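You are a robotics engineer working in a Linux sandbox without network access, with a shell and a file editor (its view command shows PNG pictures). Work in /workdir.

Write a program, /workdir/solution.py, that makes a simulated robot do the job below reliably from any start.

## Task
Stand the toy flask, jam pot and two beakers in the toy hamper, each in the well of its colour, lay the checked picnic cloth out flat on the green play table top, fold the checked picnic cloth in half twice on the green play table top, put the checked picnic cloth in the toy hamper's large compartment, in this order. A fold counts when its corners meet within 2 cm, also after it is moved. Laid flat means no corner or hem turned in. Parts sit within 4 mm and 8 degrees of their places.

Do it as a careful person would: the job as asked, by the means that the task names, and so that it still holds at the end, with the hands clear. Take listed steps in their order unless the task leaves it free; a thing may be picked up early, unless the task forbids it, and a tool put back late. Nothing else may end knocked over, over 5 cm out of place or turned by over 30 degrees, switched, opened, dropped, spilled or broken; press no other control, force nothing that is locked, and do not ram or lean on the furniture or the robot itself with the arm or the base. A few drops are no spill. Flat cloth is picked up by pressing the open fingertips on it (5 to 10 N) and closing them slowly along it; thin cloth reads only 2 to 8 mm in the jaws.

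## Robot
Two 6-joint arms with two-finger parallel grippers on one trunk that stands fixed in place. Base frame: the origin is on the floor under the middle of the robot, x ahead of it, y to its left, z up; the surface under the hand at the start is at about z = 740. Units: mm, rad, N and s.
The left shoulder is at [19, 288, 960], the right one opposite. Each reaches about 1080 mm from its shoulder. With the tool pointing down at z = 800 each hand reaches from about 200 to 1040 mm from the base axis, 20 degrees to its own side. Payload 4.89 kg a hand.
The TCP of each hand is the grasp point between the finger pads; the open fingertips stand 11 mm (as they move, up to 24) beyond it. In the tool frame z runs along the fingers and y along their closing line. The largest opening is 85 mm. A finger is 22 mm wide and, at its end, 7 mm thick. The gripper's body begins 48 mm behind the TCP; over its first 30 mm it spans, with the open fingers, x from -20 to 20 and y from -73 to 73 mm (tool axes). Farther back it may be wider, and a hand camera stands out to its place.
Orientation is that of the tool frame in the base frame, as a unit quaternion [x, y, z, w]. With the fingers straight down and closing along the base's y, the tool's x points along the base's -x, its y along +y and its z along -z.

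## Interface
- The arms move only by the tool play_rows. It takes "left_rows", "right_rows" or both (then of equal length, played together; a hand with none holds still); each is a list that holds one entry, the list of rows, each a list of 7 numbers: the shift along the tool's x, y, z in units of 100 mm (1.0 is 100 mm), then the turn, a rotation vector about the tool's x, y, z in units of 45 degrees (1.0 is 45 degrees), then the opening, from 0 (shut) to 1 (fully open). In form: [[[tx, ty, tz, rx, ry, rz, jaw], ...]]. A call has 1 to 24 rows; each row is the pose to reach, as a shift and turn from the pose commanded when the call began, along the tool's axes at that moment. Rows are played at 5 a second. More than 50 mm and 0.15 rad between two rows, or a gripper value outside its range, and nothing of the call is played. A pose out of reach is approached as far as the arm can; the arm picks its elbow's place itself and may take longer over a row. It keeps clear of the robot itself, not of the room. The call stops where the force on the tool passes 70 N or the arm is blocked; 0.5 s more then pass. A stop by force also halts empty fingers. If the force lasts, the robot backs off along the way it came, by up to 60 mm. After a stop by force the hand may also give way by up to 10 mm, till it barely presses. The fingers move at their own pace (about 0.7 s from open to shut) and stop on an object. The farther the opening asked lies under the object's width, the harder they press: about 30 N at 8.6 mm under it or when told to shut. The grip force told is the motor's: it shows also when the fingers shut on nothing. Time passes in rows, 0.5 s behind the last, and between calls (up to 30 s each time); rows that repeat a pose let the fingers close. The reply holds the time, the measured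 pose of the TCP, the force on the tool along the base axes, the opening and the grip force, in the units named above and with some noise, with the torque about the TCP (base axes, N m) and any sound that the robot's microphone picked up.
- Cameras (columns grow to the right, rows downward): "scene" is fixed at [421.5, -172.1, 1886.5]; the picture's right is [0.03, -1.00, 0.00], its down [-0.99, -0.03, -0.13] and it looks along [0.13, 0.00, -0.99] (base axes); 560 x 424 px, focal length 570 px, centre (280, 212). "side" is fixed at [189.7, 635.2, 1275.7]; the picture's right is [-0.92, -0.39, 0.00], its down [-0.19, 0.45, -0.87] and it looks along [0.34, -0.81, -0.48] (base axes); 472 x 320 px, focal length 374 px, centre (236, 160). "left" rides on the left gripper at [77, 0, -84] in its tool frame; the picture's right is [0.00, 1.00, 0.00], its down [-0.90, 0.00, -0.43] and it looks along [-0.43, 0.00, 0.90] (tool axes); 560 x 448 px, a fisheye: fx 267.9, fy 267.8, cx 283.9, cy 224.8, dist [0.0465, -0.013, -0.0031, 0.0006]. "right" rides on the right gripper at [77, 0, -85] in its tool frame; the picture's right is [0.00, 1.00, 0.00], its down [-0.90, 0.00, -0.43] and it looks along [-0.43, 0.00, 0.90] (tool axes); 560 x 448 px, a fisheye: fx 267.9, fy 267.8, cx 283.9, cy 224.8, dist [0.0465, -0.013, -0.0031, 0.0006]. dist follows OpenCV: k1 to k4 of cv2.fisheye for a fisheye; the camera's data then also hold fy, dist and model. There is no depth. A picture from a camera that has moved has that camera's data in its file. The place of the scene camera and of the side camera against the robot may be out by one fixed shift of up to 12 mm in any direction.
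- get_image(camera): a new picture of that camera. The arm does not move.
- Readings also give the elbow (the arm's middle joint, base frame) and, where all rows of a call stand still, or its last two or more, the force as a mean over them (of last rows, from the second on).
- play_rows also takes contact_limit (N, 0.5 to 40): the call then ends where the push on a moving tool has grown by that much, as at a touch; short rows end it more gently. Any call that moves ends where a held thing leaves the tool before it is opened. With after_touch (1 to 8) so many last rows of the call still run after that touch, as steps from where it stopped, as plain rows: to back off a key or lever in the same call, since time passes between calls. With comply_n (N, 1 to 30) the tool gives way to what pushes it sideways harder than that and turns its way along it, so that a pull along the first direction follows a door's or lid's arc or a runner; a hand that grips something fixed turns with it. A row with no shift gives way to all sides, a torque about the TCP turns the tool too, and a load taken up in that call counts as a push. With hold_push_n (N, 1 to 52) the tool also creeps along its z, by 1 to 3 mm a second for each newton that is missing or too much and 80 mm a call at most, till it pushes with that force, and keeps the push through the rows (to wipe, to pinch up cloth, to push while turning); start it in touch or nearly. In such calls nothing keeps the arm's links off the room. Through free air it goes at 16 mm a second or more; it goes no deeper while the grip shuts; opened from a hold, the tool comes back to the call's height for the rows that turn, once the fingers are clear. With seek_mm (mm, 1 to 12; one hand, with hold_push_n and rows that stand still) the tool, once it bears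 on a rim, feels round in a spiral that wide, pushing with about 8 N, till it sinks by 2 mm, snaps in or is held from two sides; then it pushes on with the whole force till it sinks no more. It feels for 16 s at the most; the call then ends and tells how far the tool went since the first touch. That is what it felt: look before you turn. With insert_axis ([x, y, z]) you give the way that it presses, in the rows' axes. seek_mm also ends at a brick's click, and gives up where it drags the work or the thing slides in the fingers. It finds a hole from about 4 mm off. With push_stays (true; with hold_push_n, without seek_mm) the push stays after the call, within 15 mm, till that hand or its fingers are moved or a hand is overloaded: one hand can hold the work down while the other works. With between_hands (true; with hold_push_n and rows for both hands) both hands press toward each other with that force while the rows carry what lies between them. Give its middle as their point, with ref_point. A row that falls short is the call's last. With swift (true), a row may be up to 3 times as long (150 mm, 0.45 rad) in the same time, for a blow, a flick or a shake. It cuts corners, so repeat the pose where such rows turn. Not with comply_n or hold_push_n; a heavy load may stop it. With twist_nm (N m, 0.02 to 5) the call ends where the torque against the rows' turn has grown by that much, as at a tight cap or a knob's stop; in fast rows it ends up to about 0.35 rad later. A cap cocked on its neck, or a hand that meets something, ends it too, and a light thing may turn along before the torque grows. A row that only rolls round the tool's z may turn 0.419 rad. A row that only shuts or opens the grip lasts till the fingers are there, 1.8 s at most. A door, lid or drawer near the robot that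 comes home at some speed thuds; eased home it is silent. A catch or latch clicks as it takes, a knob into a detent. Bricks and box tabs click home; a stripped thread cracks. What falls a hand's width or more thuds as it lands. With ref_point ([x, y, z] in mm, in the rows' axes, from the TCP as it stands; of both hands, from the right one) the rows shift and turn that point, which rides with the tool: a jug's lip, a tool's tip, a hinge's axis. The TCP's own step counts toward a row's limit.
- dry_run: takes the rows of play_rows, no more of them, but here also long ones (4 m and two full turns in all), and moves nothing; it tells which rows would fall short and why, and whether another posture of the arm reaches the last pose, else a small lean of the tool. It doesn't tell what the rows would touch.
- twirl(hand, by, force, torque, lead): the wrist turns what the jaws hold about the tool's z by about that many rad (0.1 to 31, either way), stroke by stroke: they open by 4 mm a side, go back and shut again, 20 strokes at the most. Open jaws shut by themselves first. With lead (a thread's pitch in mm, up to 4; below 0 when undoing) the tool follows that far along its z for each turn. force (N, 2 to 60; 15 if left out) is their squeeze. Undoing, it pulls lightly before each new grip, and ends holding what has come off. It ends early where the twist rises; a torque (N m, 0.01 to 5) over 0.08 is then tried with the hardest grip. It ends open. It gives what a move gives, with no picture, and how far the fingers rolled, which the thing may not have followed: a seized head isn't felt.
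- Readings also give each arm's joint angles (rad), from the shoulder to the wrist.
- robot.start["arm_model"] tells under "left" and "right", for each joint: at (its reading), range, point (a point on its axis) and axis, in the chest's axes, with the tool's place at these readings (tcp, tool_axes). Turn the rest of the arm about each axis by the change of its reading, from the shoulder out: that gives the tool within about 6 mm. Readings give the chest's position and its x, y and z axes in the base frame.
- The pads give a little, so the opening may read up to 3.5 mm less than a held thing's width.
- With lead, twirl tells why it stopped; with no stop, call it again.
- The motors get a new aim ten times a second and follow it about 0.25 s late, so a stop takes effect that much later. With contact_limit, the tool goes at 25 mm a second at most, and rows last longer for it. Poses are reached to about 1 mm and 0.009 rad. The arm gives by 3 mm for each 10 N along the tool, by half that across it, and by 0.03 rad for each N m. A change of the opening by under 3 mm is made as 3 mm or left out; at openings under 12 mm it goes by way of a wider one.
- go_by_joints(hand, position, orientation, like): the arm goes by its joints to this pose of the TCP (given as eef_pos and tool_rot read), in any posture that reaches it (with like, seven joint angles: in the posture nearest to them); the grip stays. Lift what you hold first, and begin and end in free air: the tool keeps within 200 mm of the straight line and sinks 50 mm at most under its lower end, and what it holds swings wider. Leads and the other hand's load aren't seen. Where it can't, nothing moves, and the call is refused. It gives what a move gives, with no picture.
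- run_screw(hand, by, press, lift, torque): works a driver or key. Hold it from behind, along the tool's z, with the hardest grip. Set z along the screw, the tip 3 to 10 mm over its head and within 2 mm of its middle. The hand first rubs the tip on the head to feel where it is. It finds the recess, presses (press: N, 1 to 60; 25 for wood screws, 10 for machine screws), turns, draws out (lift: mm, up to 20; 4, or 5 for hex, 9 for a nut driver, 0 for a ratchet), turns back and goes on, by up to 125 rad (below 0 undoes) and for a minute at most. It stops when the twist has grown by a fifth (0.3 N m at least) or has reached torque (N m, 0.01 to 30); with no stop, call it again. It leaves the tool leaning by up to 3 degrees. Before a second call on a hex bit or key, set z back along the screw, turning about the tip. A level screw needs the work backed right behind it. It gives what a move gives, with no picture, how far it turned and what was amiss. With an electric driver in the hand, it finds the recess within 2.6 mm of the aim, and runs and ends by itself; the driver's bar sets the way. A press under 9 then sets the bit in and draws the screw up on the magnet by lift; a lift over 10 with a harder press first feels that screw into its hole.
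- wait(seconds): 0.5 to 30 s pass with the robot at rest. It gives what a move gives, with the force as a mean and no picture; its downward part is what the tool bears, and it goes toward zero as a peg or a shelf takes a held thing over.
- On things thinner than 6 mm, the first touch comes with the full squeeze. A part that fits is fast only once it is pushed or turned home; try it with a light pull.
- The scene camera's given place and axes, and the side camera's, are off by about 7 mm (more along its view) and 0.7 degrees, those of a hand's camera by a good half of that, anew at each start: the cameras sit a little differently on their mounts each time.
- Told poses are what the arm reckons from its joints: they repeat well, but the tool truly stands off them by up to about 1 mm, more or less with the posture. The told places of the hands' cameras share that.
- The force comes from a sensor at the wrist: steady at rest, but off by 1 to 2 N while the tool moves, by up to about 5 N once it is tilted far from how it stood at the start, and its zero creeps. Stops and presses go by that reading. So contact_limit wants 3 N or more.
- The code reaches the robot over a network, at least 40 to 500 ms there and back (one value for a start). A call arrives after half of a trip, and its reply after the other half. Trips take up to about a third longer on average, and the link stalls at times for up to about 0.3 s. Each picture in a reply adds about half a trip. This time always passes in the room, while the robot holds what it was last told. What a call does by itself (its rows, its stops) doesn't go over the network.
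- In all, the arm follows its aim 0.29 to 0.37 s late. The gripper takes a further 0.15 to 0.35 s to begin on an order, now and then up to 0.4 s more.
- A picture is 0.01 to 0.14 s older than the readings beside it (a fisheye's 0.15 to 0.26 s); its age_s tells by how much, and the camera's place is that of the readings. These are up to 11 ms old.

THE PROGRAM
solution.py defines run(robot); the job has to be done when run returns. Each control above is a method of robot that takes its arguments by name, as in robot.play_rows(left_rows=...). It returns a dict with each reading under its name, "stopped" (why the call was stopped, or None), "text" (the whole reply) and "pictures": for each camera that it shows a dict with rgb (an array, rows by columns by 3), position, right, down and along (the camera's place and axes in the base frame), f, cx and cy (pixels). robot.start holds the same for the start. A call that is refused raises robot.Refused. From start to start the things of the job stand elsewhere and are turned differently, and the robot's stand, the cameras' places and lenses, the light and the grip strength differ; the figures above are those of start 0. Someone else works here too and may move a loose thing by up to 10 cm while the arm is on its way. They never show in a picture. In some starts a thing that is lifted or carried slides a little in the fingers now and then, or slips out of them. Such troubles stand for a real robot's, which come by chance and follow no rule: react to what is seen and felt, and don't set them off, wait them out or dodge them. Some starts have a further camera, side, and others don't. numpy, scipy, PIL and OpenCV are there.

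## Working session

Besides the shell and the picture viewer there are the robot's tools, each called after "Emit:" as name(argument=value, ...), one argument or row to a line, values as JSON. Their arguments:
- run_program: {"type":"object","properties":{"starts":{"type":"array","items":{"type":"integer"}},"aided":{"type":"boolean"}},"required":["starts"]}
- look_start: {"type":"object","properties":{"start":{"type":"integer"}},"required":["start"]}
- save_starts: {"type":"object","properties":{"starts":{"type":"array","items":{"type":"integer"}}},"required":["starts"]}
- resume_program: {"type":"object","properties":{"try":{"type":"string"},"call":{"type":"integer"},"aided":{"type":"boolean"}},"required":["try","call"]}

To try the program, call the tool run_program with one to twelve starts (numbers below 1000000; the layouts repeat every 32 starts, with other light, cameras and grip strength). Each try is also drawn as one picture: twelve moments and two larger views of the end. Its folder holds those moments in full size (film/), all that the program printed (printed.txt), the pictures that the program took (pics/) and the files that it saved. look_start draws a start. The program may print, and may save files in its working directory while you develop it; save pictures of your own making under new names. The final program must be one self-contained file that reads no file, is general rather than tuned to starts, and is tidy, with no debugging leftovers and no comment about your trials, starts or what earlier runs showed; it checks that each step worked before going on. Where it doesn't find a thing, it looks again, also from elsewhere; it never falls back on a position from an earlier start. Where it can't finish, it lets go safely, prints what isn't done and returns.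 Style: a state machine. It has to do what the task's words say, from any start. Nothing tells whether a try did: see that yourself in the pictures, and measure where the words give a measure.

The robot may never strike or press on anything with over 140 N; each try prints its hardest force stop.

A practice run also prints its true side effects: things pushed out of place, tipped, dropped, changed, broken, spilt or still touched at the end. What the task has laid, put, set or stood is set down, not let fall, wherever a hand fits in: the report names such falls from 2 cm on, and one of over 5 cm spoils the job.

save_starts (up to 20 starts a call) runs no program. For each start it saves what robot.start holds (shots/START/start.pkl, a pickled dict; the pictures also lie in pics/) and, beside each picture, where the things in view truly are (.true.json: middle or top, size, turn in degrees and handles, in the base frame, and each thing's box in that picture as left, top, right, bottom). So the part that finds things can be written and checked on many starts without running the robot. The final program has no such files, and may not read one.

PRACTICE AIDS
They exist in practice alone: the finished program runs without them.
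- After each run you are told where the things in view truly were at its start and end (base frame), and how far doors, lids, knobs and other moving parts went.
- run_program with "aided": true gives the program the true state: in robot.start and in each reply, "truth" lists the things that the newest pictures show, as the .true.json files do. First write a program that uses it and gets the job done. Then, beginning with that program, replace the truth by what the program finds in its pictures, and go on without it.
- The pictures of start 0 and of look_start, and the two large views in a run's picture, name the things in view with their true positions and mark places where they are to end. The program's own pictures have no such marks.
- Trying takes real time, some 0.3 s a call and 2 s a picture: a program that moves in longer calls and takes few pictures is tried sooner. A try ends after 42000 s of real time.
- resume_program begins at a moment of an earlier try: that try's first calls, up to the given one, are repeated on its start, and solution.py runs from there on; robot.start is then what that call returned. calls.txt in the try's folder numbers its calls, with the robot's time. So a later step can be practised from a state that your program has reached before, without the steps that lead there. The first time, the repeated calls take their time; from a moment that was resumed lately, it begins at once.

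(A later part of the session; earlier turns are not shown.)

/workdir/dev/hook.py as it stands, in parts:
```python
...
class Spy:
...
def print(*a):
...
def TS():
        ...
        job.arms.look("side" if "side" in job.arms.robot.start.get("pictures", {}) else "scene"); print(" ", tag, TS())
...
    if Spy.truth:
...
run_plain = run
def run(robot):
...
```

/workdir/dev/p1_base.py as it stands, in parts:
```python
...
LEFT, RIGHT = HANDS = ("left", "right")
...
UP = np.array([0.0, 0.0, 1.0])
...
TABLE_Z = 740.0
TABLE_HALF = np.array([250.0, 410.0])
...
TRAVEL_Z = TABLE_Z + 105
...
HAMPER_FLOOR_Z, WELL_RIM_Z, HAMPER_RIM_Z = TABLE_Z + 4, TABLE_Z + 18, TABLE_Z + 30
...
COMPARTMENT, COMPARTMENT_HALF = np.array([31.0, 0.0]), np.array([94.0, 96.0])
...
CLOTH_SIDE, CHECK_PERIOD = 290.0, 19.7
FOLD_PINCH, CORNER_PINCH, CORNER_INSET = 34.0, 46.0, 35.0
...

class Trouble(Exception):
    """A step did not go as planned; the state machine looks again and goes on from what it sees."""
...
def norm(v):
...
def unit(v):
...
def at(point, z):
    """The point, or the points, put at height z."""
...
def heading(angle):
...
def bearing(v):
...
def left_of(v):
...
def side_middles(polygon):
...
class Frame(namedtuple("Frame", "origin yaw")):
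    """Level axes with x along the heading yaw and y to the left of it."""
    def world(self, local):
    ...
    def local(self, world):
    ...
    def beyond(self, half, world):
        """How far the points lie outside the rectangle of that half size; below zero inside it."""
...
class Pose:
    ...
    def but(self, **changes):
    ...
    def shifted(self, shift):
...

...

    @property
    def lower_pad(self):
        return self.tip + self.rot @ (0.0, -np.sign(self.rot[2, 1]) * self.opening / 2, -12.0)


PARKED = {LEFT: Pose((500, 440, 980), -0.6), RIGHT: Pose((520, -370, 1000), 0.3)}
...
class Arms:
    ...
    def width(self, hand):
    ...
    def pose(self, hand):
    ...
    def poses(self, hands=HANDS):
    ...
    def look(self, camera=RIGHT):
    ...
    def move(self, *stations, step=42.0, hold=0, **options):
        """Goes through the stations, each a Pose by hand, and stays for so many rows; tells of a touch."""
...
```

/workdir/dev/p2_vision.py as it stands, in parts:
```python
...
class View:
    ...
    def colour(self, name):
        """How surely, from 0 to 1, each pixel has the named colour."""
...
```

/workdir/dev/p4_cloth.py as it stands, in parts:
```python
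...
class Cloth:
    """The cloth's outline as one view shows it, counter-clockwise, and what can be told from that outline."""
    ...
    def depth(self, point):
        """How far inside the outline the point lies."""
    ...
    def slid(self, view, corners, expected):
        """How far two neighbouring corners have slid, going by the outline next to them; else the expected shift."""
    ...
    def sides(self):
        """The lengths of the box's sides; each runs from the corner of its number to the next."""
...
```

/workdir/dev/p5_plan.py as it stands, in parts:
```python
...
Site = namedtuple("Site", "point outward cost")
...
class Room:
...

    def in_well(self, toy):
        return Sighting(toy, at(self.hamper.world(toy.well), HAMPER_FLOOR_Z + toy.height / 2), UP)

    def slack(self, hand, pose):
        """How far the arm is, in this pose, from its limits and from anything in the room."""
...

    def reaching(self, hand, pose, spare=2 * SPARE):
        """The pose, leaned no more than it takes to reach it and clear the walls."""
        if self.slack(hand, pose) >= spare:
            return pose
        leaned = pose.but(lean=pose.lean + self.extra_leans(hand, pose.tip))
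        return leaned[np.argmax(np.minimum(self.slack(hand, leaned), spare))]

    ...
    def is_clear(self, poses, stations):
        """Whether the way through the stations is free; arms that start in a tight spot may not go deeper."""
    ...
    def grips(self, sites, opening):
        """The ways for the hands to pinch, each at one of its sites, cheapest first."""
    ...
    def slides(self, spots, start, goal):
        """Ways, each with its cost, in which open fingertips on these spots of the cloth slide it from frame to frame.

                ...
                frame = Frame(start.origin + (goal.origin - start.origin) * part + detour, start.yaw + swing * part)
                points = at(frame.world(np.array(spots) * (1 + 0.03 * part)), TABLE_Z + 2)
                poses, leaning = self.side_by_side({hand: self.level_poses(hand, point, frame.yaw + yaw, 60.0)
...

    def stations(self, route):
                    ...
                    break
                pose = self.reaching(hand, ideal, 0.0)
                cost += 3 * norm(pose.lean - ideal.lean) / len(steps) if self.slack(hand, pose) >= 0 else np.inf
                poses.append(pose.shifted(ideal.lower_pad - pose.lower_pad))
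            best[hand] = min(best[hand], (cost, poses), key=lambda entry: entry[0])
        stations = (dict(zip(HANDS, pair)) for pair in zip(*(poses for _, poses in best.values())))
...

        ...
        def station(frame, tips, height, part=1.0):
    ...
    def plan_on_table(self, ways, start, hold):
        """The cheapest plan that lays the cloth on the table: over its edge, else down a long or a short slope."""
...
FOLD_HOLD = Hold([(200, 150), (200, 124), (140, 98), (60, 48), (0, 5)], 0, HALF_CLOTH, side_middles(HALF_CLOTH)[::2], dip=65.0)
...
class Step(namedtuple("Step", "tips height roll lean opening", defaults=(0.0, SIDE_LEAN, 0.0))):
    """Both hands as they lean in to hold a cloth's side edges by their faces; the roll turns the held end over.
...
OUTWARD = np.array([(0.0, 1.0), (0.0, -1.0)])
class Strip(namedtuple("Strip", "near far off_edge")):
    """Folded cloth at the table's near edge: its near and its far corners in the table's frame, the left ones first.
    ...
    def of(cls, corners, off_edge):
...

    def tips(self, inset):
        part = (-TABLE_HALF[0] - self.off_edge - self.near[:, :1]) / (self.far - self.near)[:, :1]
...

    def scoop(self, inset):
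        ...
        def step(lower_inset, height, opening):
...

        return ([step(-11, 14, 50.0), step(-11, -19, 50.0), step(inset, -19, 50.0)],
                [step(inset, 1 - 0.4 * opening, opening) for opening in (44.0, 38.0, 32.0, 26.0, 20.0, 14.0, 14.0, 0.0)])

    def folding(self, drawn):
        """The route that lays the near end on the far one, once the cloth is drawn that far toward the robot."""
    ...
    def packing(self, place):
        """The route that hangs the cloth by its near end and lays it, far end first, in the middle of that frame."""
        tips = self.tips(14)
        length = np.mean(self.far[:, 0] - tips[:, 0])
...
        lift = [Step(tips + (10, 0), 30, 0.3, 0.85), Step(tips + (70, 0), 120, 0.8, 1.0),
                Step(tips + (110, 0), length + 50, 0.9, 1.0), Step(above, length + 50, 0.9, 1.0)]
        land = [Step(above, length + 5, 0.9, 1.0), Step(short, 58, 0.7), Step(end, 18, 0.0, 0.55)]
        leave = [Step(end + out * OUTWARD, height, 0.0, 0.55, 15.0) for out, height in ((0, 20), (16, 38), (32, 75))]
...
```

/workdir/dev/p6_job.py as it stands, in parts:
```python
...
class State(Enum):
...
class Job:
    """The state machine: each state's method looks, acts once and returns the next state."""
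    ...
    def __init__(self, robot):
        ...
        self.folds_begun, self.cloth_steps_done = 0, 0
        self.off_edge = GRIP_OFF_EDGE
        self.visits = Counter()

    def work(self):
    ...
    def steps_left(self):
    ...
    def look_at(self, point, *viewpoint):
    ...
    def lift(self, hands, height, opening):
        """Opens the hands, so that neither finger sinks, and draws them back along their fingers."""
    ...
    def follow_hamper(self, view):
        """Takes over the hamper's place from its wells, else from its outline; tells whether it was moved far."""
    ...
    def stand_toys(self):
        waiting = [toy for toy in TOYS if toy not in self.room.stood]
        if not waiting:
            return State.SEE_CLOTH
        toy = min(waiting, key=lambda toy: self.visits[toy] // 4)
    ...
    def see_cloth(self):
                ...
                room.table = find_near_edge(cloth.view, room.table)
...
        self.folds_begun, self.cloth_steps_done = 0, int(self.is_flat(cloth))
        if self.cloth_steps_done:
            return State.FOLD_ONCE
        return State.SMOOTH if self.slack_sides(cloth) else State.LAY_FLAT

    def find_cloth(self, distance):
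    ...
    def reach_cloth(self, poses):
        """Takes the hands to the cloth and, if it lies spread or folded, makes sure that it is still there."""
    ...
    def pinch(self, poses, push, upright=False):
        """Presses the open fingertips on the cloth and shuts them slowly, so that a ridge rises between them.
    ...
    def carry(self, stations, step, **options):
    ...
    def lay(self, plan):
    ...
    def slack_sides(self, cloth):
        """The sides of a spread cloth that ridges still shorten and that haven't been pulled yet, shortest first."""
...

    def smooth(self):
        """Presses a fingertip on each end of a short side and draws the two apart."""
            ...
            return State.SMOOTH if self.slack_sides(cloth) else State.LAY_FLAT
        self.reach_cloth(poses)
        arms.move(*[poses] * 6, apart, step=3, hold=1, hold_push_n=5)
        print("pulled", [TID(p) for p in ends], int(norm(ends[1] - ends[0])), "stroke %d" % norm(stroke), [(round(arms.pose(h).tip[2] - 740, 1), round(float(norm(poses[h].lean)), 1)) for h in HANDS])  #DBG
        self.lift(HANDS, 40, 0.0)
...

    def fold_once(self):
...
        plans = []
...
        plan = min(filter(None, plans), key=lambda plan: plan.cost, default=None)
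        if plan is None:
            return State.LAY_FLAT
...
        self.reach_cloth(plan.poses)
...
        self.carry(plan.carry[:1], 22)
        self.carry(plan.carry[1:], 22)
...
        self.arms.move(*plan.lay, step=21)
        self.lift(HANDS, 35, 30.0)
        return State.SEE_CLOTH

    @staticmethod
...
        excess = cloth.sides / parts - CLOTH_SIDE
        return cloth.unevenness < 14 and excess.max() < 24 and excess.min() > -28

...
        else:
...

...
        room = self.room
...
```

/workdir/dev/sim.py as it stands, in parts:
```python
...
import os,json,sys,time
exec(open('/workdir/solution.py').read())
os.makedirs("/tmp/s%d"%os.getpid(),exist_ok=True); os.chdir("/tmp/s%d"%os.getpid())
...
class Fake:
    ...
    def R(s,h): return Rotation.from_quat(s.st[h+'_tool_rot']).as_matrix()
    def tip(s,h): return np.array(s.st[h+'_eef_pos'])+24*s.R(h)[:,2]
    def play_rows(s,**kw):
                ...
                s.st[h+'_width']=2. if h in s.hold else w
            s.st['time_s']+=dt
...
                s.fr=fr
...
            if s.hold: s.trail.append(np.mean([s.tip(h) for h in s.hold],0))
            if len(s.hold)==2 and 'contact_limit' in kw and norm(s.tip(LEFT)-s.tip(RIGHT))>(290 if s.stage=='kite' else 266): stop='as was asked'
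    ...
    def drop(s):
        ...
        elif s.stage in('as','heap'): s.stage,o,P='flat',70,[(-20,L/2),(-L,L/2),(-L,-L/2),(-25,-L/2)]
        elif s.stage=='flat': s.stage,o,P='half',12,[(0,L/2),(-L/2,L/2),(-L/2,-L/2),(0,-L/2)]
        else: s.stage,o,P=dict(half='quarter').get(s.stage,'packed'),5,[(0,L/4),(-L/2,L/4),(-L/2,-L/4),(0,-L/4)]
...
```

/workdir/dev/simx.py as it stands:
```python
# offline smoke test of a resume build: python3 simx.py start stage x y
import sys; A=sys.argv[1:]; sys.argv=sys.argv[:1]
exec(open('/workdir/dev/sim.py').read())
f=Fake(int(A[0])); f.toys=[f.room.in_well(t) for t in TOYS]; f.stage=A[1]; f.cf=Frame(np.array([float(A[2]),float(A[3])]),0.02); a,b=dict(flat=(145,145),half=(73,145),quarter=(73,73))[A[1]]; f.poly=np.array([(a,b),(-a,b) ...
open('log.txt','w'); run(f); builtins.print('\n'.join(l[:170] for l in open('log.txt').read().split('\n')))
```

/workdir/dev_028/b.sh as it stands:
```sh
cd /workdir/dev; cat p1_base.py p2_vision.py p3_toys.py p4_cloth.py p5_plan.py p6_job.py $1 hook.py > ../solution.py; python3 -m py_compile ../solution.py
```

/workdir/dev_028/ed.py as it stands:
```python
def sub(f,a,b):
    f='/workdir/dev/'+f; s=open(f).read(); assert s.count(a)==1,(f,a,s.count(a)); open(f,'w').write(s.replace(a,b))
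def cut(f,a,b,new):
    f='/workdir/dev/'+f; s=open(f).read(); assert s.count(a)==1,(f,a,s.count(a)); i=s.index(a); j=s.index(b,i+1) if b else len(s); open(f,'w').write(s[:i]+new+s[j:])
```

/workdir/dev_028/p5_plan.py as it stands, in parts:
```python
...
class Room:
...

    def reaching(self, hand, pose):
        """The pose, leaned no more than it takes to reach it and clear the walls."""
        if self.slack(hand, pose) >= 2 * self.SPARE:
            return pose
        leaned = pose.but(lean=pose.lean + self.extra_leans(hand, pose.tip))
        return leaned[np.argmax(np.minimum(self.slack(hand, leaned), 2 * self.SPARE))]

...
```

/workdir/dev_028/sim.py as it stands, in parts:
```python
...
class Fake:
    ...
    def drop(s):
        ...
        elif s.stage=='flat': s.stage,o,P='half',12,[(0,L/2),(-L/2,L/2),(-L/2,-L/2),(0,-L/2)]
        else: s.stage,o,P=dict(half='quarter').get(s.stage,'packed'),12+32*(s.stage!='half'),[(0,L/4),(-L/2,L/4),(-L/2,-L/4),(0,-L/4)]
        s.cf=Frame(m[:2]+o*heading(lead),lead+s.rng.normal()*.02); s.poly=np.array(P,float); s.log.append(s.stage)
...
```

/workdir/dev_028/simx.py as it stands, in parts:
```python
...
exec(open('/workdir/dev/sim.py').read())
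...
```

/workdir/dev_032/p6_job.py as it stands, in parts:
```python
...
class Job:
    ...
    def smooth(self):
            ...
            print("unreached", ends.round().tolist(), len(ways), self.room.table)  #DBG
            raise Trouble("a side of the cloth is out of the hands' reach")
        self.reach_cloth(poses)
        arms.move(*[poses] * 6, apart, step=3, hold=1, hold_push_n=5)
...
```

```bash
cd /workdir/dev; cat > _e.py <<'EOF'
from ed import *
f='p6_job.py'
cut(f,'    def fold_once(self):',None,'''    def fold_once(self):
        """Lifts the cloth by a ridge along one of its middle lines, so that its halves hang together, and lays it."""
        plans = []
        for left, right in zip(self.cloth.middles, np.roll(self.cloth.middles, 2, axis=0)):
            start, inward = Frame((left + right) / 2, bearing(left_of(right - left))), 15 * unit(right - left)
            sites = [[Site(at(spot, TABLE_Z + 8), start.yaw, 0.0)] for spot in (left + inward, right - inward)]
            ways = [way for order in permutations(sites) for way in self.room.grips(dict(zip(HANDS, order)), FOLD_PINCH)]
            plans.append(self.room.plan_on_table(ways, start, FOLD_HOLD))
        plan = min(filter(None, plans), key=lambda plan: plan.cost, default=None)
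        if plan is None:
            return State.LAY_FLAT
        print("plan cost %.1f swing %.1f lead %d" % (plan.cost, plan.swing, np.degrees(plan.goal.yaw)), plan.goal.origin, "end leans", [round(float(norm(p.lean)), 1) for p in plan.lay[-1].values()])  #DBG
        self.reach_cloth(plan.poses)
        self.pinch(plan.poses, 8, upright=True)
        self.carry(plan.carry[:1], 22)
        self.carry(plan.carry[1:], 22)
        self.folds_begun, self.lead, self.cloth_place = 1, plan.goal.yaw, plan.goal.world((-CLOTH_SIDE / 4, 0))
        self.arms.move(*plan.lay, step=21)
        self.lift(HANDS, 35, 30.0)
        return State.SEE_CLOTH

    @staticmethod
    def is_folded(cloth, folds):
        """Layers that lie askew on each other make the outline larger than its share of the cloth's sides."""
        parts = np.roll([1.0, 0.5, 1.0, 0.5], cloth.sides.argmax()) if folds == 1 else 0.5
        excess = cloth.sides / parts - CLOTH_SIDE
        return cloth.unevenness < 14 and excess.max() < 24 and excess.min() > -28

    def cloth_frame(self):
        """The frame in the middle of the folded cloth, with x away from an end that has corners, and its half size."""
        box = self.cloth.box
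        halves = side_middles(box) - box.mean(axis=0)
        if self.cloth_steps_done == 2:
            ahead = np.argmax(norm(halves) + 0.1 * halves @ heading(self.room.table.yaw))
        else:
            ahead = np.argmin(halves @ heading(self.lead))
        return Frame(box.mean(axis=0), bearing(halves[ahead])), norm(halves[[ahead, ahead - 1]])

    def next_route(self, strip):
        """The cost and the stations of the next step for cloth that lies so, and how far it is drawn in on the way."""
        room = self.room
        if self.cloth_steps_done == 3:
            place = Frame(room.table.local(room.compartment.origin), room.hamper.yaw - room.table.yaw)
            return *room.stations(strip.packing(place)), 0
        for drawn in (0, 50, 95):
            cost, route = room.stations(strip.folding(drawn))
            if cost < 1.5:
                break
        return cost + drawn / 250, route, drawn

    def strip(self):
        return Strip.of(self.room.table.local(self.cloth.box), self.off_edge)

    def is_ready_at_edge(self):
        strip = self.strip()
        errors = -TABLE_HALF[0] - strip.near[:, 0] - (self.off_edge + HEM_BEYOND_GRIP)
        print("edge", self.room.table.world((-250, 0)), "overhang errors", errors)  #DBG
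        return (abs(self.cloth_frame()[0].yaw - self.room.table.yaw) < 0.08 and abs(errors.mean()) < 4
                and np.abs(errors).max() < 8 and self.next_route(strip)[0] < 2)

    def slide(self):
        """Slides the folded cloth till its end overhangs the near edge, at a place that suits the next step."""
        arms, room = self.arms, self.room
        start, half = self.cloth_frame()
        places = [np.array([half[0] - TABLE_HALF[0] - self.off_edge - HEM_BEYOND_GRIP, y]) for y in (0, -20, 15, -40, -70, -110)]
        place = min(places, key=lambda place: abs(place[1]) / 500 + self.next_route(
            Strip.of(place + (half + (0, 4)) * list(product((-1, 1), repeat=2)), self.off_edge))[0])
        goal = Frame(room.table.world(place), room.table.yaw)
        spots = [(half[0] - 50, 0), (50 - half[0], 0)] if self.cloth_steps_done == 2 else [(0, 0)]
        ways = [way for turns in (0, np.sign(start.yaw) / len(spots))
                for way in room.slides(spots, start._replace(yaw=start.yaw - 2 * np.pi * turns), goal)]
        if not ways:
            raise Trouble("the cloth is out of the hands' reach")
        stations = min(ways, key=lambda way: way[0])[1]
        print("slide", place, start.origin - goal.origin, round(float(start.yaw), 2), [" ".join("%d" % round(10 * norm(s[h].lean)) for s in stations) for h in stations[0]])  #DBG
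        self.reach_cloth({hand: pose.shifted(2 * UP) for hand, pose in stations[0].items()})
        arms.move(*[stations[0]] * 5, *stations, step=14, hold_push_n=7)
        self.lead, self.cloth_place = goal.yaw + np.pi, room.table.world((60 - TABLE_HALF[0], place[1]))
        self.lift(stations[0], 30, 65.0)
        return State.SEE_CLOTH

    def scoop(self, route):
        """Takes the overhanging end by its side edges; where that fails, the hands go back the way they came."""
        arms, (above, beside, under) = self.arms, route.enter
        self.reach_cloth(above)
        if arms.move(beside, under, step=5, contact_limit=5):
            print("touched", [(arms.pose(h).tip - under[h].tip, arms.readings[h + "_contact_force"]) for h in HANDS])  #DBG
            self.off_edge = min(self.off_edge + 3, GRIP_OFF_EDGE + 7)
            arms.move({hand: pose.but(tip=at(pose.tip, arms.pose(hand).tip[2] + 1)) for hand, pose in beside.items()}, above, step=8)
            raise Trouble("a finger has touched the table's edge")
        PICS(self, "under")  #DBG
        arms.move(*route.shut, hold=2)
        PICS(self, "shut")  #DBG
        if min(map(arms.width, HANDS)) < 1.4:
            with suppress(Trouble):
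                arms.move(*route.shut[::-1], under)
            arms.move(under, beside, above, step=8)
            raise Trouble("the jaws have missed a layer of the cloth")

    def set_down(self, land, leave):
        self.carry(land, 15)
        PICS(self, "down")  #DBG
        with suppress(Trouble):
            self.arms.move(leave[0], hold=2)
        self.arms.move(*leave[1:], step=8)

    def fold_twice(self):
        """Turns the near end over onto the far one, looking halfway where the far corners have slid to."""
        table, strip = self.room.table, self.strip()
        _, route, drawn = self.next_route(strip)
        self.scoop(route)
        self.carry(route.lift, 15)
        expected = -drawn * heading(table.yaw)
        shifts = at(self.cloth.slid(self.arms.look(), table.world(strip.far), expected) - expected, 0)
        print("up", drawn, TS())  #DBG
        self.folds_begun, self.lead = 2, table.yaw
        self.cloth_place = table.world(strip.far.mean(axis=0) - (drawn + CLOTH_SIDE / 4, 0))
        self.set_down(*([{hand: station[hand].shifted(shift) for hand, shift in zip(HANDS, shifts)} for station in part]
                        for part in (route.land, route.leave)))
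        return State.SEE_CLOTH

    def pack(self):
        """Lifts the cloth by the end where its corners meet, which keeps them together, and lays it in the hamper."""
        self.see_hamper()
        cost, route, _ = self.next_route(self.strip())
        if np.isinf(cost):
            raise Trouble("there is no free way into the hamper")
        self.scoop(route)
        self.carry(route.lift[:-1], 20)
        self.carry(route.lift[-1:] * 2, 22)
        self.cloth_place = self.room.compartment.origin
        self.set_down(route.land, route.leave)
        return State.CHECK

    def see_hamper(self):
        for _ in range(3):
            view = self.look_at(at(self.room.hamper.origin, HAMPER_FLOOR_Z), 300)
            if not self.follow_hamper(view):
                break
        return view

    def check(self):
        room, view = self.room, self.see_hamper()
        room.stood = [toy for toy in TOYS if room.in_well(toy).likeness(view, view.colour(toy.colour)) > 0.35]
        cloth = Cloth(view, room.table, room.hamper, HAMPER_FLOOR_Z + 6)
        print("END", TS(), [round(room.in_well(toy).likeness(view, view.colour(toy.colour)), 2) for toy in TOYS], *(("share %.2f" % cloth.share, cloth.sides.round(), "unev %.1f" % cloth.unevenness, room.compartment.local(cloth.centre)) if cloth.seen else ()))  #DBG
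        if len(room.stood) < len(TOYS):
            return State.STAND_TOYS
        if cloth.seen and self.is_folded(cloth, 2) and room.compartment.beyond(COMPARTMENT_HALF, cloth.outline).max() < 8:
            self.cloth_steps_done = 4
            return State.DONE
        self.folds_begun = 0
        return State.SEE_CLOTH


def run(robot):
    job = Job(robot)
    job.work()
    if job.steps_left():
        print("Not done: " + "; ".join(step.value for step in job.steps_left()) + ".")
''')
sub(f,'if self.route_from_edge() else','if self.is_ready_at_edge() else')
sub(f,'''        if not waiting:
            return State.LAY_FLAT''','''        if not waiting:
            return State.SEE_CLOTH''')
sub(f,'''            raise Trouble("a side of the cloth is out of the hands' reach")
''','''            return State.SMOOTH if self.slack_sides(cloth) else State.LAY_FLAT
''')
sub('p1_base.py','OVERHANG, GRIP_OFF_EDGE, SIDE_LEAN = 23.0, 18.0, 0.8','GRIP_OFF_EDGE, HEM_BEYOND_GRIP, SIDE_LEAN = 18.0, 5.0, 0.8')
sub('p5_plan.py','''        end = place + (CLOTH_SIDE / 4 + 5 - length, 0) + norm(tips[0] - tips[1]) / 2 * OUTWARD
        above = end + (length - 12, 0)
''','''        end = (CLOTH_SIDE / 4 + 5 - length, 0) + norm(tips[0] - tips[1]) / 2 * OUTWARD
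        above, short, end = (place.world(end + (back, 0)) for back in (length - 12, 35, 0))
''')
sub('p5_plan.py','Step(end + (35, 0), 58, 0.7)','Step(short, 58, 0.7)')
sub('p5_plan.py','with its middle at the place."""','in the middle of that frame."""')
sub('p5_plan.py','''    def in_well(self, toy):''','''    @property
    def compartment(self):
        return Frame(self.hamper.world(COMPARTMENT), self.hamper.yaw)

    def in_well(self, toy):''')
cut('hook.py','def PICS(','run_plain = run','''def PICS(job, tag):
    if Spy.truth:
        for h in HANDS: job.arms.look(h)
    print(" ", tag, [job.arms.width(h) for h in HANDS], TS())
''')
sub('sim.py','''            s.st['time_s']+=dt
''','''            s.st['time_s']+=dt
            if 'hold_push_n' in kw and abs(w-60)<.1:
                fr=Frame(np.mean([s.tip(h)[:2] for h in H],0),bearing(s.tip(H[0])-s.tip(H[1])) if len(H)==2 else bearing(s.R(H[0])[:,1]))
                if s.fr: s.cf=Frame(fr.world(s.fr.local(s.cf.origin)),s.cf.yaw+fr.yaw-s.fr.yaw)
                s.fr=fr
            else: s.fr=None
''')
sub('sim.py',"12+32*(s.stage!='half')","5")
sub('sim.py',"L=290","L=294")
EOF
python3 _e.py; sh b.sh; timeout 500 python3 sim.py -v 30 | tail -42 | cut -c1-170
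```

```text
[95 p27 193s] CHOSE [('?', 90, 1.0), ('?', 88, 1.0)] d 294 merit 2.4 cost 2.6 swing 0.9 lead -90 out [0, 1] of [('?', 0.0), ('?', 1.0), ('?', 1.0), ('?', 0.1)]
[98 p27 208s] pinched [2.0, 2.0] [('r', 2.0, 9.0, 0.0), ('l', 2.0, 9.0, 0.0)]
[104 p27 230s] opened [(6.0, 0.0), (7.1, 0.0)]
[108 p28 238s] SEE  share 0.97 True [296. 276. 295. 271.] unev 3.2
[111 p29 250s] pulled ['?', '?'] 266 stroke 13 [(8.0, 0.0), (8.0, 0.0)]
[114 p30 257s] SEE  share 1.01 True [294. 276. 297. 294.] unev 2.9
[117 p31 269s] pulled ['?', '?'] 269 stroke 10 [(8.0, 0.0), (8.0, 0.0)]
[120 p32 276s] SEE  share 1.04 True [295. 291. 296. 293.] unev 3.2
[120 p32 276s] plan cost 0.5 swing 0.0 lead 0 [ 689. -311.] end leans [0.0, 0.0]
[124 p33 289s] pinched [12.0003, 12.0003] [('l', 2.0, 12.6, 0.0), ('r', 2.0, 12.6, 0.0)]
[130 p34 307s] SEE  share 0.53 True [149. 296. 149. 294.] unev 1.9
[130 p34 307s] edge [ 425. -285.] overhang errors [-152.1 -150.2]
[130 p34 307s] slide [-125.5    0. ] [ 77.9 -25.8] 1.56 ['0 0 0 0 1 1', '0 0 0 0 0 0']
[136 p36 329s] SEE  share 0.53 True [295. 149. 296. 147.] unev 3.5
[136 p36 329s] edge [ 425. -285.] overhang errors [-2.3 -1.8]
[140 p37 340s]   under [50.0004, 50.0004] 
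[141 p37 343s]   shut [2.0, 2.0] 
[143 p38 348s] slid 0.64 [[0.0, 0.0], [0.0, 0.0]]
[143 p38 348s] up 0 
[144 p38 353s]   down [2.0, 2.0] 
[149 p39 365s] SEE  share 0.27 True [149. 149. 149. 148.] unev 1.9
[149 p39 365s] edge [ 425. -285.] overhang errors [-147.6 -155. ]
[149 p39 365s] slide [-198.8    0. ] [151.2  -3.5] -3.09 ['0 0 0 0 0 0 0 0 0 0 0']
[156 p41 393s] SEE  share 0.27 True [149. 148. 150. 147.] unev 2.7
[156 p41 393s] edge [ 425. -285.] overhang errors [-0.5 -0.4]
[158 p42 395s] in well flask 0.3 0.97
[158 p42 395s] in well jam pot 0.7 0.98
[158 p42 395s] in well yellow beaker 0.2 0.91
[158 p42 395s] in well pink beaker 0.3 0.93
[158 p42 395s] hamper [[0.3, -0.1], [0.2, 0.6], [0.2, 0.1], [0.2, 0.2]]
[161 p43 404s]   under [50.0004, 50.0004] 
[162 p43 407s]   shut [2.0, 2.0] 
[165 p43 420s]   down [2.0, 2.0] 
[169 p44 428s] in well flask 0.3 0.97
[169 p44 428s] in well jam pot 0.6 0.98
[169 p44 428s] in well yellow beaker 0.2 0.91
[169 p44 428s] in well pink beaker 0.3 0.93
[169 p44 428s] hamper [[0.3, -0.2], [0.3, 0.5], [0.2, 0.0], [0.3, 0.2]]
[169 p44 428s] END  [0.97, 0.99, 0.9, 0.92] share 0.25 [142. 144. 142. 143.] unev 2.0 [ 1.  -1.5]
[170 p44 431s] real 22

30 [600 -17] kite as flat half quarter packed 431s cpu22 [-1. 19.] costs 0.7@150 0.9@0 2.6@-90 0.5@0 []
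```

```bash
cd /workdir/dev; cp ../solution.py /tmp/sol_full.py; sed 's#/workdir/solution.py#/tmp/sol_full.py#' sim.py > /tmp/sim2.py; (nice python3 /tmp/sim2.py 24 2 0 14 3 16 12 9 5 1 20 4 15 > /tmp/sim2.out 2>&1 &) ; cat > x11.py <<'EOF'

Job.MOST_VISITS.update({State.LAY_FLAT: 0, State.SMOOTH: 0, State.SLIDE: 5, State.FOLD_TWICE: 2, State.PACK: 2, State.FOLD_ONCE: 1, State.CHECK: 1, State.STAND_TOYS: 0})
EOF
python3 rs.py 17 30 SEE_CLOTH x11.py; python3 simx.py 30 flat 613 -312 | tail -4
```

```text
[51 p12 156s] hamper [[-0.2, 1.5], [1.8, -1.2], [-0.3, 0.8], [0.2, -0.7]]
[51 p12 156s] END  [0.92, 0.93, 0.88, 0.89] share 0.26 [146. 147. 145. 146.] unev 1.8 [-1.2 -1.8]
[52 p12 159s] real 7
```

Emit:
resume_program(
  try="017_start30",
  call=118,
  aided=true,
)

```text
start 30: the program ran to its end; ended at 329 s after 31 calls; force stops 0; side effects: none; picture: runs/033_start30/film.png
truly, at the start (base frame, mm): toy flask middle [469.0, -226.0, 781.0], turned -65.0 degrees; toy beaker middle [624.0, -231.0, 765.0], turned 148.0 degrees; toy beaker middle [553.0, -190.0, 765.0], turned 81.0 degrees; toy jam pot middle [724.0, -240.0, 764.0], turned -108.0 degrees; checked picnic cloth middle [539.0, -430.0, 761.0], its own corners [[464.0, -455.0, 741.0], [431.0, -377.0, 741.0], [480.0, -404.0, 782.0], [643.0, -490.0, 742.0]], 22% lying open; green play table top top [675.0, -285.0, 740.0], turned 90.0 degrees; toy hamper's large compartment top [632.0, -17.0, 744.0], turned 90.0 degrees; toy hamper middle [600.0, -17.0, 755.0], turned -90.0 degrees
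truly, at the end (base frame, mm): toy flask middle [503.0, 55.0, 785.0], turned -70.0 degrees; toy beaker middle [503.0, 7.0, 769.0], turned 150.0 degrees; toy beaker middle [503.0, -41.0, 769.0], turned 70.0 degrees; toy jam pot middle [502.0, -89.0, 768.0], turned -115.0 degrees; checked picnic cloth middle [522.0, -283.0, 736.0], its own corners [[419.0, -214.0, 691.0], [664.0, -215.0, 741.0], [666.0, -213.0, 742.0], [415.0, -215.0, 692.0]], 45% lying open; green play table top top [675.0, -285.0, 740.0], turned 90.0 degrees; toy hamper's large compartment top [631.0, -17.0, 744.0], turned 90.0 degrees; small yellow t-shirt middle [527.0, 470.0, 762.0], its own corners (two of the hem, then the upper outer ends) [[476.0, 447.0, 743.0], [531.0, 476.0, 742.0], [559.0, 408.0, 741.0], [483.0, 585.0, 741.0]], the middle of its top edge [572.0, 505.0, 742.0], 22% lying open
```

```bash
cd /workdir; cut -c1-260 runs/033_start30/log.txt; cat /tmp/sim2.out | cut -c1-260
```

```text
[0 p-1 236s] == SURVEY
[2 p0 238s] SEE 752,-465,1 764,-172,1 470,-158,1 466,-452,1 open 0.98 top 8 share 1.03 True [288. 294. 297. 297.] unev 3.4
[2 p0 238s] == FOLD_ONCE
[2 p0 238s] plan cost 0.5 swing 0.0 lead 0 [ 688.6 -311.1] end leans [0.0, 0.0]
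[6 p1 253s] pinched [10.4, 10.8] [('l', 2.4, 2.0, 0.0), ('r', 2.4, 2.9, 0.0)]
[12 p2 272s] SEE 558,-461,1 559,-165,1 556,-161,2 557,-456,1 open 0.53 top 12 share 0.54 True [148. 297. 151. 300.] unev 4.3
[12 p2 272s] edge [ 424.6 -285.1] overhang errors [-152.4 -153.1]
[12 p2 272s] == SLIDE
[12 p2 272s] slide [-123.9    0. ] [ 78.4 -24.6] 1.57 ['0 0 0 0 1 1', '0 0 0 0 0 0']
[18 p4 292s] SEE 405,-217,-8 698,-211,1 701,-208,2 406,-216,-4 open 0.52 top 10 share 0.52 True [149. 292. 148. 287.] unev 3.9
[18 p4 292s] edge [ 424.  -285.1] overhang errors [-14.2 -12.1]
[18 p4 292s] == SLIDE
[18 p4 292s] slide [-128.1    0. ] [13.1  0.2] 0.02 ['1 1', '1 0']
[24 p6 309s] SEE 412,-214,-27 689,-214,1 692,-212,2 411,-212,-24 open 0.49 top 6 share 0.49 True [271. 150. 271. 148.] unev 3.6
[24 p6 309s] edge [ 424.2 -285.1] overhang errors [-21.7 -19. ]
[24 p6 309s] == SLIDE
[24 p6 309s] slide [-137.5    0. ] [20.4  0.6] -0.0 ['1 0', '2 0']
[30 p8 327s] SEE 419,-214,-49 664,-215,1 666,-213,2 415,-215,-48 open 0.45 top 5 share 0.44 True [247. 149. 250. 149.] unev 2.9
[31 p8 329s] Not done: lay the cloth out flat; fold the cloth in half; fold the cloth in half again; put the cloth in the hamper.
[31 p8 329s] real 548
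24 [ 500 -117] kite as flat half quarter packed 460s cpu26 [-0. 13.] costs 0.9@150 1.2@0 1.7@-180 0.7@0 []
2 [500  83] kite as flat half 356s cpu25 [ 1. 38.] costs 0.5@135 0.7@0 2.2@-90 0.3@0 ['[136 p81 329s] While trying to fold the cloth in half again: there is no free way for the hands', '[139 p82 334s] While trying to fold the cloth in half again: there is no f
0 [600  83] kite as flat half quarter packed 429s cpu23 [-1. 29.] costs 0.7@150 0.7@0 2.2@-90 0.3@0 []
14 [ 650 -167] kite as flat half quarter kite as flat half quarter kite as flat half quarter kite as flat half quarter kite as flat half quarter kite as flat half quarter 1733s cpu108 [1. 8.] costs 1.2@119 2.6@-180 2.2@0 2.5@14 2.6@0 0.9@135 2.8@0 2.6@-180 2.1
3 [650  33] kite as flat half quarter packed 423s cpu24 [-1. 33.] costs 0.6@119 0.8@0 2.5@-90 0.4@0 []
16 [650  83] kite as flat half quarter packed 434s cpu32 [-0. 26.] costs 0.7@150 0.7@0 1.0@-90 0.3@0 []
12 [700 -17] kite as flat half quarter packed 431s cpu27 [-1. 16.] costs 0.7@119 1.5@0 3.1@-180 0.5@0 []
9 [700  83] kite as flat half quarter packed 435s cpu26 [-0. 15.] costs 0.7@119 0.7@0 2.3@-90 0.3@0 []
5 [750 -17] kite as flat half quarter packed 441s cpu26 [-1. 17.] costs 0.9@105 1.6@75 2.6@-165 0.5@0 []
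1 [750  33] kite as flat half quarter kite as flat half quarter packed 693s cpu58 [-0. 19.] costs 0.8@119 1.5@0 3.1@-105 1.1@0 1.0@0 0.6@119 1.3@59 4.9@-90 0.4@0 []
20 [750  83] kite as flat half quarter packed 429s cpu31 [-1. 22.] costs 0.6@119 1.1@0 1.2@-90 0.3@0 []
4 [800  83] kite as flat half quarter packed 433s cpu29 [-1. 20.] costs 0.7@105 1.5@0 1.6@-90 0.4@0 []
15 [850  33] kite as flat half quarter kite as flat half quarter kite as flat half quarter kite as flat half quarter packed 1298s cpu116 [-1.  7.] costs 1.0@105 2.7@0 4.8@-105 4.8@-105 4.4@14 0.7@119 2.6@-180 2.6@90 4.6@-105 4.4@0 0.7@119 2.7@-180 2.6@90 4.6@-
```

```bash
cd /workdir/dev; cat > _e.py <<'EOF'
from ed import *
f='p6_job.py'
sub('p1_base.py','GRIP_OFF_EDGE, HEM_BEYOND_GRIP, SIDE_LEAN = 18.0, 5.0, 0.8','OVERHANG, GRIP_OFF_EDGE, SIDE_LEAN = 18.5, 16.0, 0.8')
cut(f,'    def strip(self):','        ways = [way for turns','''    def strip(self):
        """The folded cloth in the table's frame. An overhanging end doesn't show well, so it goes by the earlier lengths."""
        seen = Strip.of(self.room.table.local(self.cloth.box), self.off_edge)
        if self.lengths is None or seen.overhang.max() < -3:
            return seen
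        return seen._replace(near=seen.far + unit(seen.near - seen.far) * self.lengths[:, None])

    def is_lined_up(self):
        """The cloth lies square to the near edge with its end close by, at a place that suits the next step."""
        strip = self.strip()
        short = (OVERHANG - strip.overhang.mean(), 0)
        print("edge", self.room.table.world((-250, 0)), "overhang", strip.overhang, self.lengths)  #DBG
        return (abs(self.cloth_frame()[0].yaw - self.room.table.yaw) < 0.12 and short[0] < 50
                and strip.overhang.max() < (-3 if self.lengths is None else OVERHANG + 4.5)
                and self.next_route(strip._replace(near=strip.near - short, far=strip.far - short))[0] < 2)

    def slide(self):
        """Lines the folded cloth up with the near edge; once it is, pushes its end out as far as it bears itself."""
        arms, room, strip = self.arms, self.room, self.strip()
        start, half = self.cloth_frame()
        if self.is_lined_up():
            self.lengths = norm(strip.far - strip.near)
            start = start._replace(yaw=room.table.yaw + bearing(left_of(strip.near[1] - strip.near[0])))
            place = room.table.local(start.origin) - (OVERHANG + 1 - strip.overhang.mean(), 0)
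        else:
            self.lengths = None
            corners = (half + (0, 4)) * list(product((-1, 1), repeat=2)) - (OVERHANG + 12, 0)
            place = min((np.array([half[0] + 12 - TABLE_HALF[0], y]) for y in (0, -20, 15, -40, -70, -110)),
                        key=lambda place: abs(place[1]) / 500 + self.next_route(Strip.of(place + corners, self.off_edge))[0])
        goal = Frame(room.table.world(place), room.table.yaw)
        spots = [(half[0] - 50, 0), (50 - half[0], 0)] if self.cloth_steps_done == 2 else [(0, 0)]
''')
sub(f,'''                return (State.FOLD_TWICE, State.PACK)[folds - 1] if self.is_ready_at_edge() else State.SLIDE
''','''                ready = self.strip().overhang.min() > OVERHANG - 5 and self.is_lined_up()
                return (State.FOLD_TWICE, State.PACK)[folds - 1] if ready else State.SLIDE
''')
sub(f,'self.off_edge = GRIP_OFF_EDGE\n','self.off_edge, self.lengths = GRIP_OFF_EDGE, None\n')
sub(f,'min(self.off_edge + 3, GRIP_OFF_EDGE + 7)','min(self.off_edge + 2.5, GRIP_OFF_EDGE + 5)')
sub(f,'''        PICS(self, "under")  #DBG
''','''        PICS(self, "under")  #DBG
        self.lengths = None
''')
sub(f,'''    @staticmethod
    def is_folded(cloth, folds):''','''    def is_folded(self, cloth, folds):''')
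sub(f,'''        return cloth.unevenness < 14 and excess.max() < 24 and excess.min() > -28''','''        overhangs = self.room.table.beyond(TABLE_HALF, cloth.box).max() > 0
        return cloth.unevenness < 14 and excess.max() < 24 and excess.min() > (-90 if overhangs else -28)''')
g='p5_plan.py'
sub(g,'''    def tips(self, inset):''','''    @property
    def overhang(self):
        return -TABLE_HALF[0] - self.near[:, 0]

    def tips(self, inset):''')
sub(g,'step(-11, -19, 50.0), step(inset, -19, 50.0)]','step(-11, -17, 50.0), step(inset, -17, 50.0)]')
sub(g,'1 - 0.4 * opening','1 - 0.35 * opening')
sub(g,'(1 + 0.03 * part)','(1 + 0.02 * abs(swing) * part)')
sub(g,'''                pose = self.reaching(hand, ideal, 0.0)
                cost += 3 * norm(pose.lean - ideal.lean) / len(steps) if self.slack(hand, pose) >= 0 else np.inf
                poses.append(pose.shifted(ideal.lower_pad - pose.lower_pad))
''','''                pose = ideal
                if self.slack(hand, ideal) < 0:
                    pose = self.reaching(hand, ideal)
                    pose = pose.shifted(ideal.lower_pad - pose.lower_pad)
                    cost += 3 * norm(pose.lean - ideal.lean) / len(steps) if self.slack(hand, pose) >= 0 else np.inf
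                poses.append(pose)
''')
sub(g,'def reaching(self, hand, pose, spare=2 * SPARE):','def reaching(self, hand, pose):')
sub(g,'if self.slack(hand, pose) >= spare:','if self.slack(hand, pose) >= 2 * self.SPARE:')
sub(g,'self.slack(hand, leaned), spare))]','self.slack(hand, leaned), 2 * self.SPARE))]')
sub('sim.py','''            if s.hold: s.trail.append''','''            if s.hold and s.stage=='half': s.cf=s.cf._replace(origin=np.minimum(s.cf.origin,(s.tip(RIGHT)[0]+161,9999)))
            if s.hold: s.trail.append''')
EOF
python3 _e.py; sh b.sh; timeout 550 python3 sim.py -v 14 | grep -A40 'plan cost' | head -36 | cut -c1-170; python3 sim.py 2 | cut -c1-300
```

```text
2 [500  83] kite as flat half quarter packed 463s cpu30 [-0. 26.] costs 0.5@135 0.7@0 2.2@-90 0.3@0 []
```

```bash
cd /workdir/dev; timeout 200 python3 sim.py -v 14 > /tmp/o.txt 2>&1; tail -12 /tmp/o.txt | cut -c1-200
```

```text
[546 p80 1634s] CHOSE [('?', 83, 1.0), ('?', 86, 1.0)] d 293 merit 2.4 cost 2.4 swing -1.6 lead 0 out [0, -2] of [('?', 1.0), ('?', 1.0), ('?', 1.0), ('?', 1.0)]
[551 p81 1650s] pinched [2.0, 2.0] [('r', 2.0, 9.0, 0.0), ('l', 2.0, 10.1, 0.1)]
[557 p81 1672s] opened [(6.0, 0.0), (12.2, 0.0)]
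[560 p82 1680s] SEE  share 0.53 True [296. 149. 295. 149.] unev 2.6
[560 p82 1680s] CHOSE [('?', 90, 1.0), ('?', 86, 1.0)] d 297 merit 2.4 cost 2.5 swing -0.0 lead 0 out [0, 0] of [('?', 1.0), ('?', 1.0), ('?', 1.0), ('?', 1.0)]
[564 p83 1695s] pinched [2.0, 2.0] [('r', 2.0, 9.0, 0.0), ('l', 2.0, 13.3, 0.4)]
[573 p83 1724s] opened [(6.0, 0.0), (12.2, 0.0)]
[576 p84 1731s] SEE  share 0.27 True [149. 150. 149. 149.] unev 2.2
[577 p84 1733s] Not done: lay the cloth out flat; fold the cloth in half; fold the cloth in half again; put the cloth in the hamper.
[577 p84 1733s] real 118

14 [ 650 -167] kite as flat half quarter kite as flat half quarter kite as flat half quarter kite as flat half quarter kite as flat half quarter kite as flat half quarter 1733s cpu118 [1. 8.] costs 1.
```

```bash
grep -n -E "SEE|CHOSE|pulled|unreach|While" /tmp/o.txt | head -16 | cut -c1-200
```

```text
22:[60 p25 84s] SEE  share 0.22 True [125. 158. 157. 117.] unev 14.2
23:[60 p25 84s] CHOSE [('?', 89, 1.0)] d 0 merit 0.6 cost 1.2 swing 2.4 lead 119 out [45] of [('?', 1.0), ('?', 0.0), ('?', 0.0), ('?', 0.0), ('?', 0.0), ('?', 0.0)]
26:[75 p26 134s] SEE  share 0.44 True [384. 172. 384. 172.] unev 139.4
27:[75 p26 134s] CHOSE [('?', 29, 0.0), ('?', 127, 0.0)] d 310 merit 1.1 cost 2.6 swing -0.2 lead -180 out [3, -72] of [('?', 0.0), ('?', 0.0), ('?', 0.0), ('?', 0.0)]
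31:[95 p27 197s] SEE  share 0.81 True [298. 293. 298. 293.] unev 115.0
32:[95 p27 197s] CHOSE [('?', 89, 1.0), ('?', 111, 0.3)] d 281 merit 1.9 cost 2.2 swing -0.4 lead 0 out [0, 0] of [('?', 0.1), ('?', 1.0), ('?', 0.3), ('?', 0.1)]
36:[111 p28 247s] SEE  share 0.97 True [296. 272. 296. 276.] unev 2.9
37:[111 p28 247s] unreached [[541.0, -606.0], [808.0, -599.0]] 0 Frame(origin=array([ 725., -435.]), yaw=0.0)
38:[114 p29 260s] pulled ['?', '?'] 273 stroke 11 [(8.0, 0.0), (8.0, 0.0)]
39:[117 p30 267s] SEE  share 1.00 True [296. 272. 296. 293.] unev 3.2
40:[117 p30 267s] CHOSE [('?', 87, 1.0), ('?', 89, 1.0)] d 292 merit 2.4 cost 2.5 swing -1.3 lead 14 out [1, 0] of [('?', 1.0), ('?', 1.0), ('?', 1.0), ('?', 1.0)]
43:[130 p32 312s] SEE  share 0.53 True [295. 150. 296. 149.] unev 2.8
44:[130 p32 312s] CHOSE [('?', 86, 1.0), ('?', 86, 1.0)] d 297 merit 2.4 cost 2.6 swing -0.1 lead 0 out [1, -1] of [('?', 1.0), ('?', 1.0), ('?', 1.0), ('?', 1.0)]
47:[146 p34 364s] SEE  share 0.27 True [150. 149. 149. 149.] unev 2.4
48:[146 p34 364s] CHOSE [('?', 90, 1.0)] d 0 merit 0.7 cost 0.9 swing -0.0 lead 135 out [-44] of [('?', 1.0), ('?', 1.0), ('?', 1.0), ('?', 1.0)]
51:[162 p36 411s] SEE  share 0.44 True [380. 173. 380. 173.] unev 137.6
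```

```bash
cd /workdir/dev; cat > _e.py <<'EOF'
from ed import *
f='p6_job.py'
cut(f,'    def smooth(self):','''        self.reach_cloth(poses)
        arms.move(*[poses] * 6''','''    def pulls(self, ends):
        """Poses of the fingertips on the ends of that side, or else of a line farther in, and poses farther apart."""
        room, cloth = self.room, self.cloth
        middle, along = ends.mean(axis=0), unit(ends[1] - ends[0])
        for inset in (16, 40, 70, 100):
            line = middle + inset * unit(cloth.centre - middle) + np.arange(-170, 171)[:, None] * along
            line = line[[cloth.depth(point) > 0 for point in line]]
            stroke = at(max(CLOTH_SIDE + 8 - len(line), 8) / 2 * along, 0)
            sites = [[Site(at(spot, TABLE_Z + 8), bearing(along) + skew, 0.2 * abs(skew)) for skew in (0, -0.8, 0.8, 1.57)]
                     for spot in line[[9, -10]]]
            ways = [grips for order in permutations(sites) for grips in room.grips(dict(zip(HANDS, order)), 0.0)]
            for grips in sorted(ways, key=lambda grips: sum(grip.cost for grip in grips.values())):
                poses = {hand: grip.pose for hand, grip in grips.items()}
                apart = {hand: room.reaching(hand, pose.shifted(stroke * np.sign((pose.tip[:2] - middle) @ along)))
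                         for hand, pose in poses.items()}
                if room.is_clear(poses, [apart]) and room.way(self.arms.poses(), poses, TRAVEL_Z):
                    if inset > 16: print("inset", inset)  #DBG
                    yield poses, apart

    def smooth(self):
        """Presses a fingertip on each end of a short side and draws the two apart."""
        arms, ends = self.arms, self.slack_sides(self.cloth)[0]
        self.pulled.append(ends.mean(axis=0))
        poses, apart = next(self.pulls(ends), (None, None))
        if poses is None:
            return State.SMOOTH if self.slack_sides(self.cloth) else State.LAY_FLAT
''')
sub(f,''' "stroke %d" % norm(stroke),''','')
sub('sim.py',"        elif s.stage=='flat': s.stage,o,P='half'","        elif s.stage=='flat' and max(p[2] for p in s.trail)>950: o,P=70,[(0,L/2),(-L,L/2),(-L,-L/2),(0,-L/2)]\n        elif s.stage=='flat': s.stage,o,P='half'")
EOF
python3 _e.py; sh b.sh; (timeout 250 python3 sim.py 14 1 | cut -c1-300) & timeout 250 python3 sim.py -v 15 > /tmp/o.txt; wait; grep -v "in well" /tmp/o.txt | tail -32 | cut -c1-170
```

```text
14 [ 650 -167] kite as flat half 345s cpu37 [ 1. 41.] costs 1.2@119 2.6@-180 2.2@0 2.5@0 ["135 p34 322s] While trying to slide the folded cloth to the table's edge: the cloth is out of the hands' reach", "138 p35 327s] While trying to slide the folded cloth to the table's edge: the cloth is out of t
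1 [750  33] kite as flat half quarter packed 470s cpu36 [-0. 18.] costs 0.8@119 1.5@0 3.1@-105 0.5@0 []
[128 p32 312s] plan cost 1.8 swing -1.3 lead 0 [ 843. -249.] end leans [0.3, 0.2]
[132 p33 326s] pinched [12.0003, 12.0003] [('l', 2.0, 15.9, 0.3), ('r', 2.0, 14.8, 0.2)]
[138 p34 345s] SEE  share 0.53 True [148. 295. 148. 295.] unev 1.8
[138 p34 345s] edge [ 674.9 -235. ] overhang [-34. -31.] None
[138 p34 345s] slide [-90.5 -20. ] [-53.   -1.3] 1.56 ['0 0 0 0 0 0', '1 1 1 2 2 3']
[145 p36 372s] SEE  share 0.53 True [147. 294. 149. 294.] unev 3.1
[145 p36 372s] edge [ 674.9 -235. ] overhang [-14.5 -15.2] None
[145 p36 372s] slide [-122.4  -20.3] [34.3 -0. ] 0.0 ['0 0', '3 2']
[151 p38 391s] SEE  share 0.53 True [295. 149. 295. 148.] unev 3.3
[151 p38 391s] edge [ 674.9 -235. ] overhang [19.  18.9] [294.4 293.8]
[155 p39 402s]   under [50.0004, 50.0004] 
[156 p39 405s]   shut [2.0, 2.0] 
[158 p40 410s] slid 0.65 [[-95.0, 0.1], [-95.0, 0.1]]
[158 p40 410s] up 95 
[159 p40 415s]   down [2.0, 2.0] 
[164 p41 427s] SEE  share 0.27 True [149. 148. 149. 148.] unev 1.9
[164 p41 427s] edge [ 674.9 -235. ] overhang [-33.5 -35.5] None
[164 p41 427s] slide [-163.9   15. ] [ 22.5 -36.6] -3.12 ['0 0 0 0 0 0 0 0 0 0 0']
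[171 p43 454s] SEE  share 0.27 True [150. 147. 149. 148.] unev 2.7
[171 p43 454s] edge [ 674.9 -235. ] overhang [-12.3 -12.6] None
[171 p43 454s] slide [-195.7   14.9] [32. -0.] 0.0 ['0 0']
[177 p45 468s] SEE  share 0.27 True [148. 149. 149. 150.] unev 3.6
[177 p45 468s] edge [ 674.9 -235. ] overhang [19.  19.6] [147.9 147.4]
[179 p46 471s] hamper [[0.1, -0.5], [0.2, 0.7], [0.0, 0.2], [0.4, -0.0]]
[182 p47 479s]   under [50.0004, 50.0004] 
[183 p47 482s]   shut [2.0, 2.0] 
[186 p47 495s]   down [2.0, 2.0] 
[190 p48 503s] hamper [[0.1, -0.5], [0.2, 0.7], [0.0, 0.2], [0.4, 0.0]]
[190 p48 503s] END  [0.96, 0.97, 0.89, 0.98] share 0.25 [143. 142. 143. 142.] unev 1.4 [-1.8  0.2]
[191 p48 507s] real 58

15 [850  33] kite as flat flat half quarter packed 507s cpu58 [-1.  7.] costs 1.0@105 2.7@0 4.8@-105 4.8@-105 1.8@0 []
```

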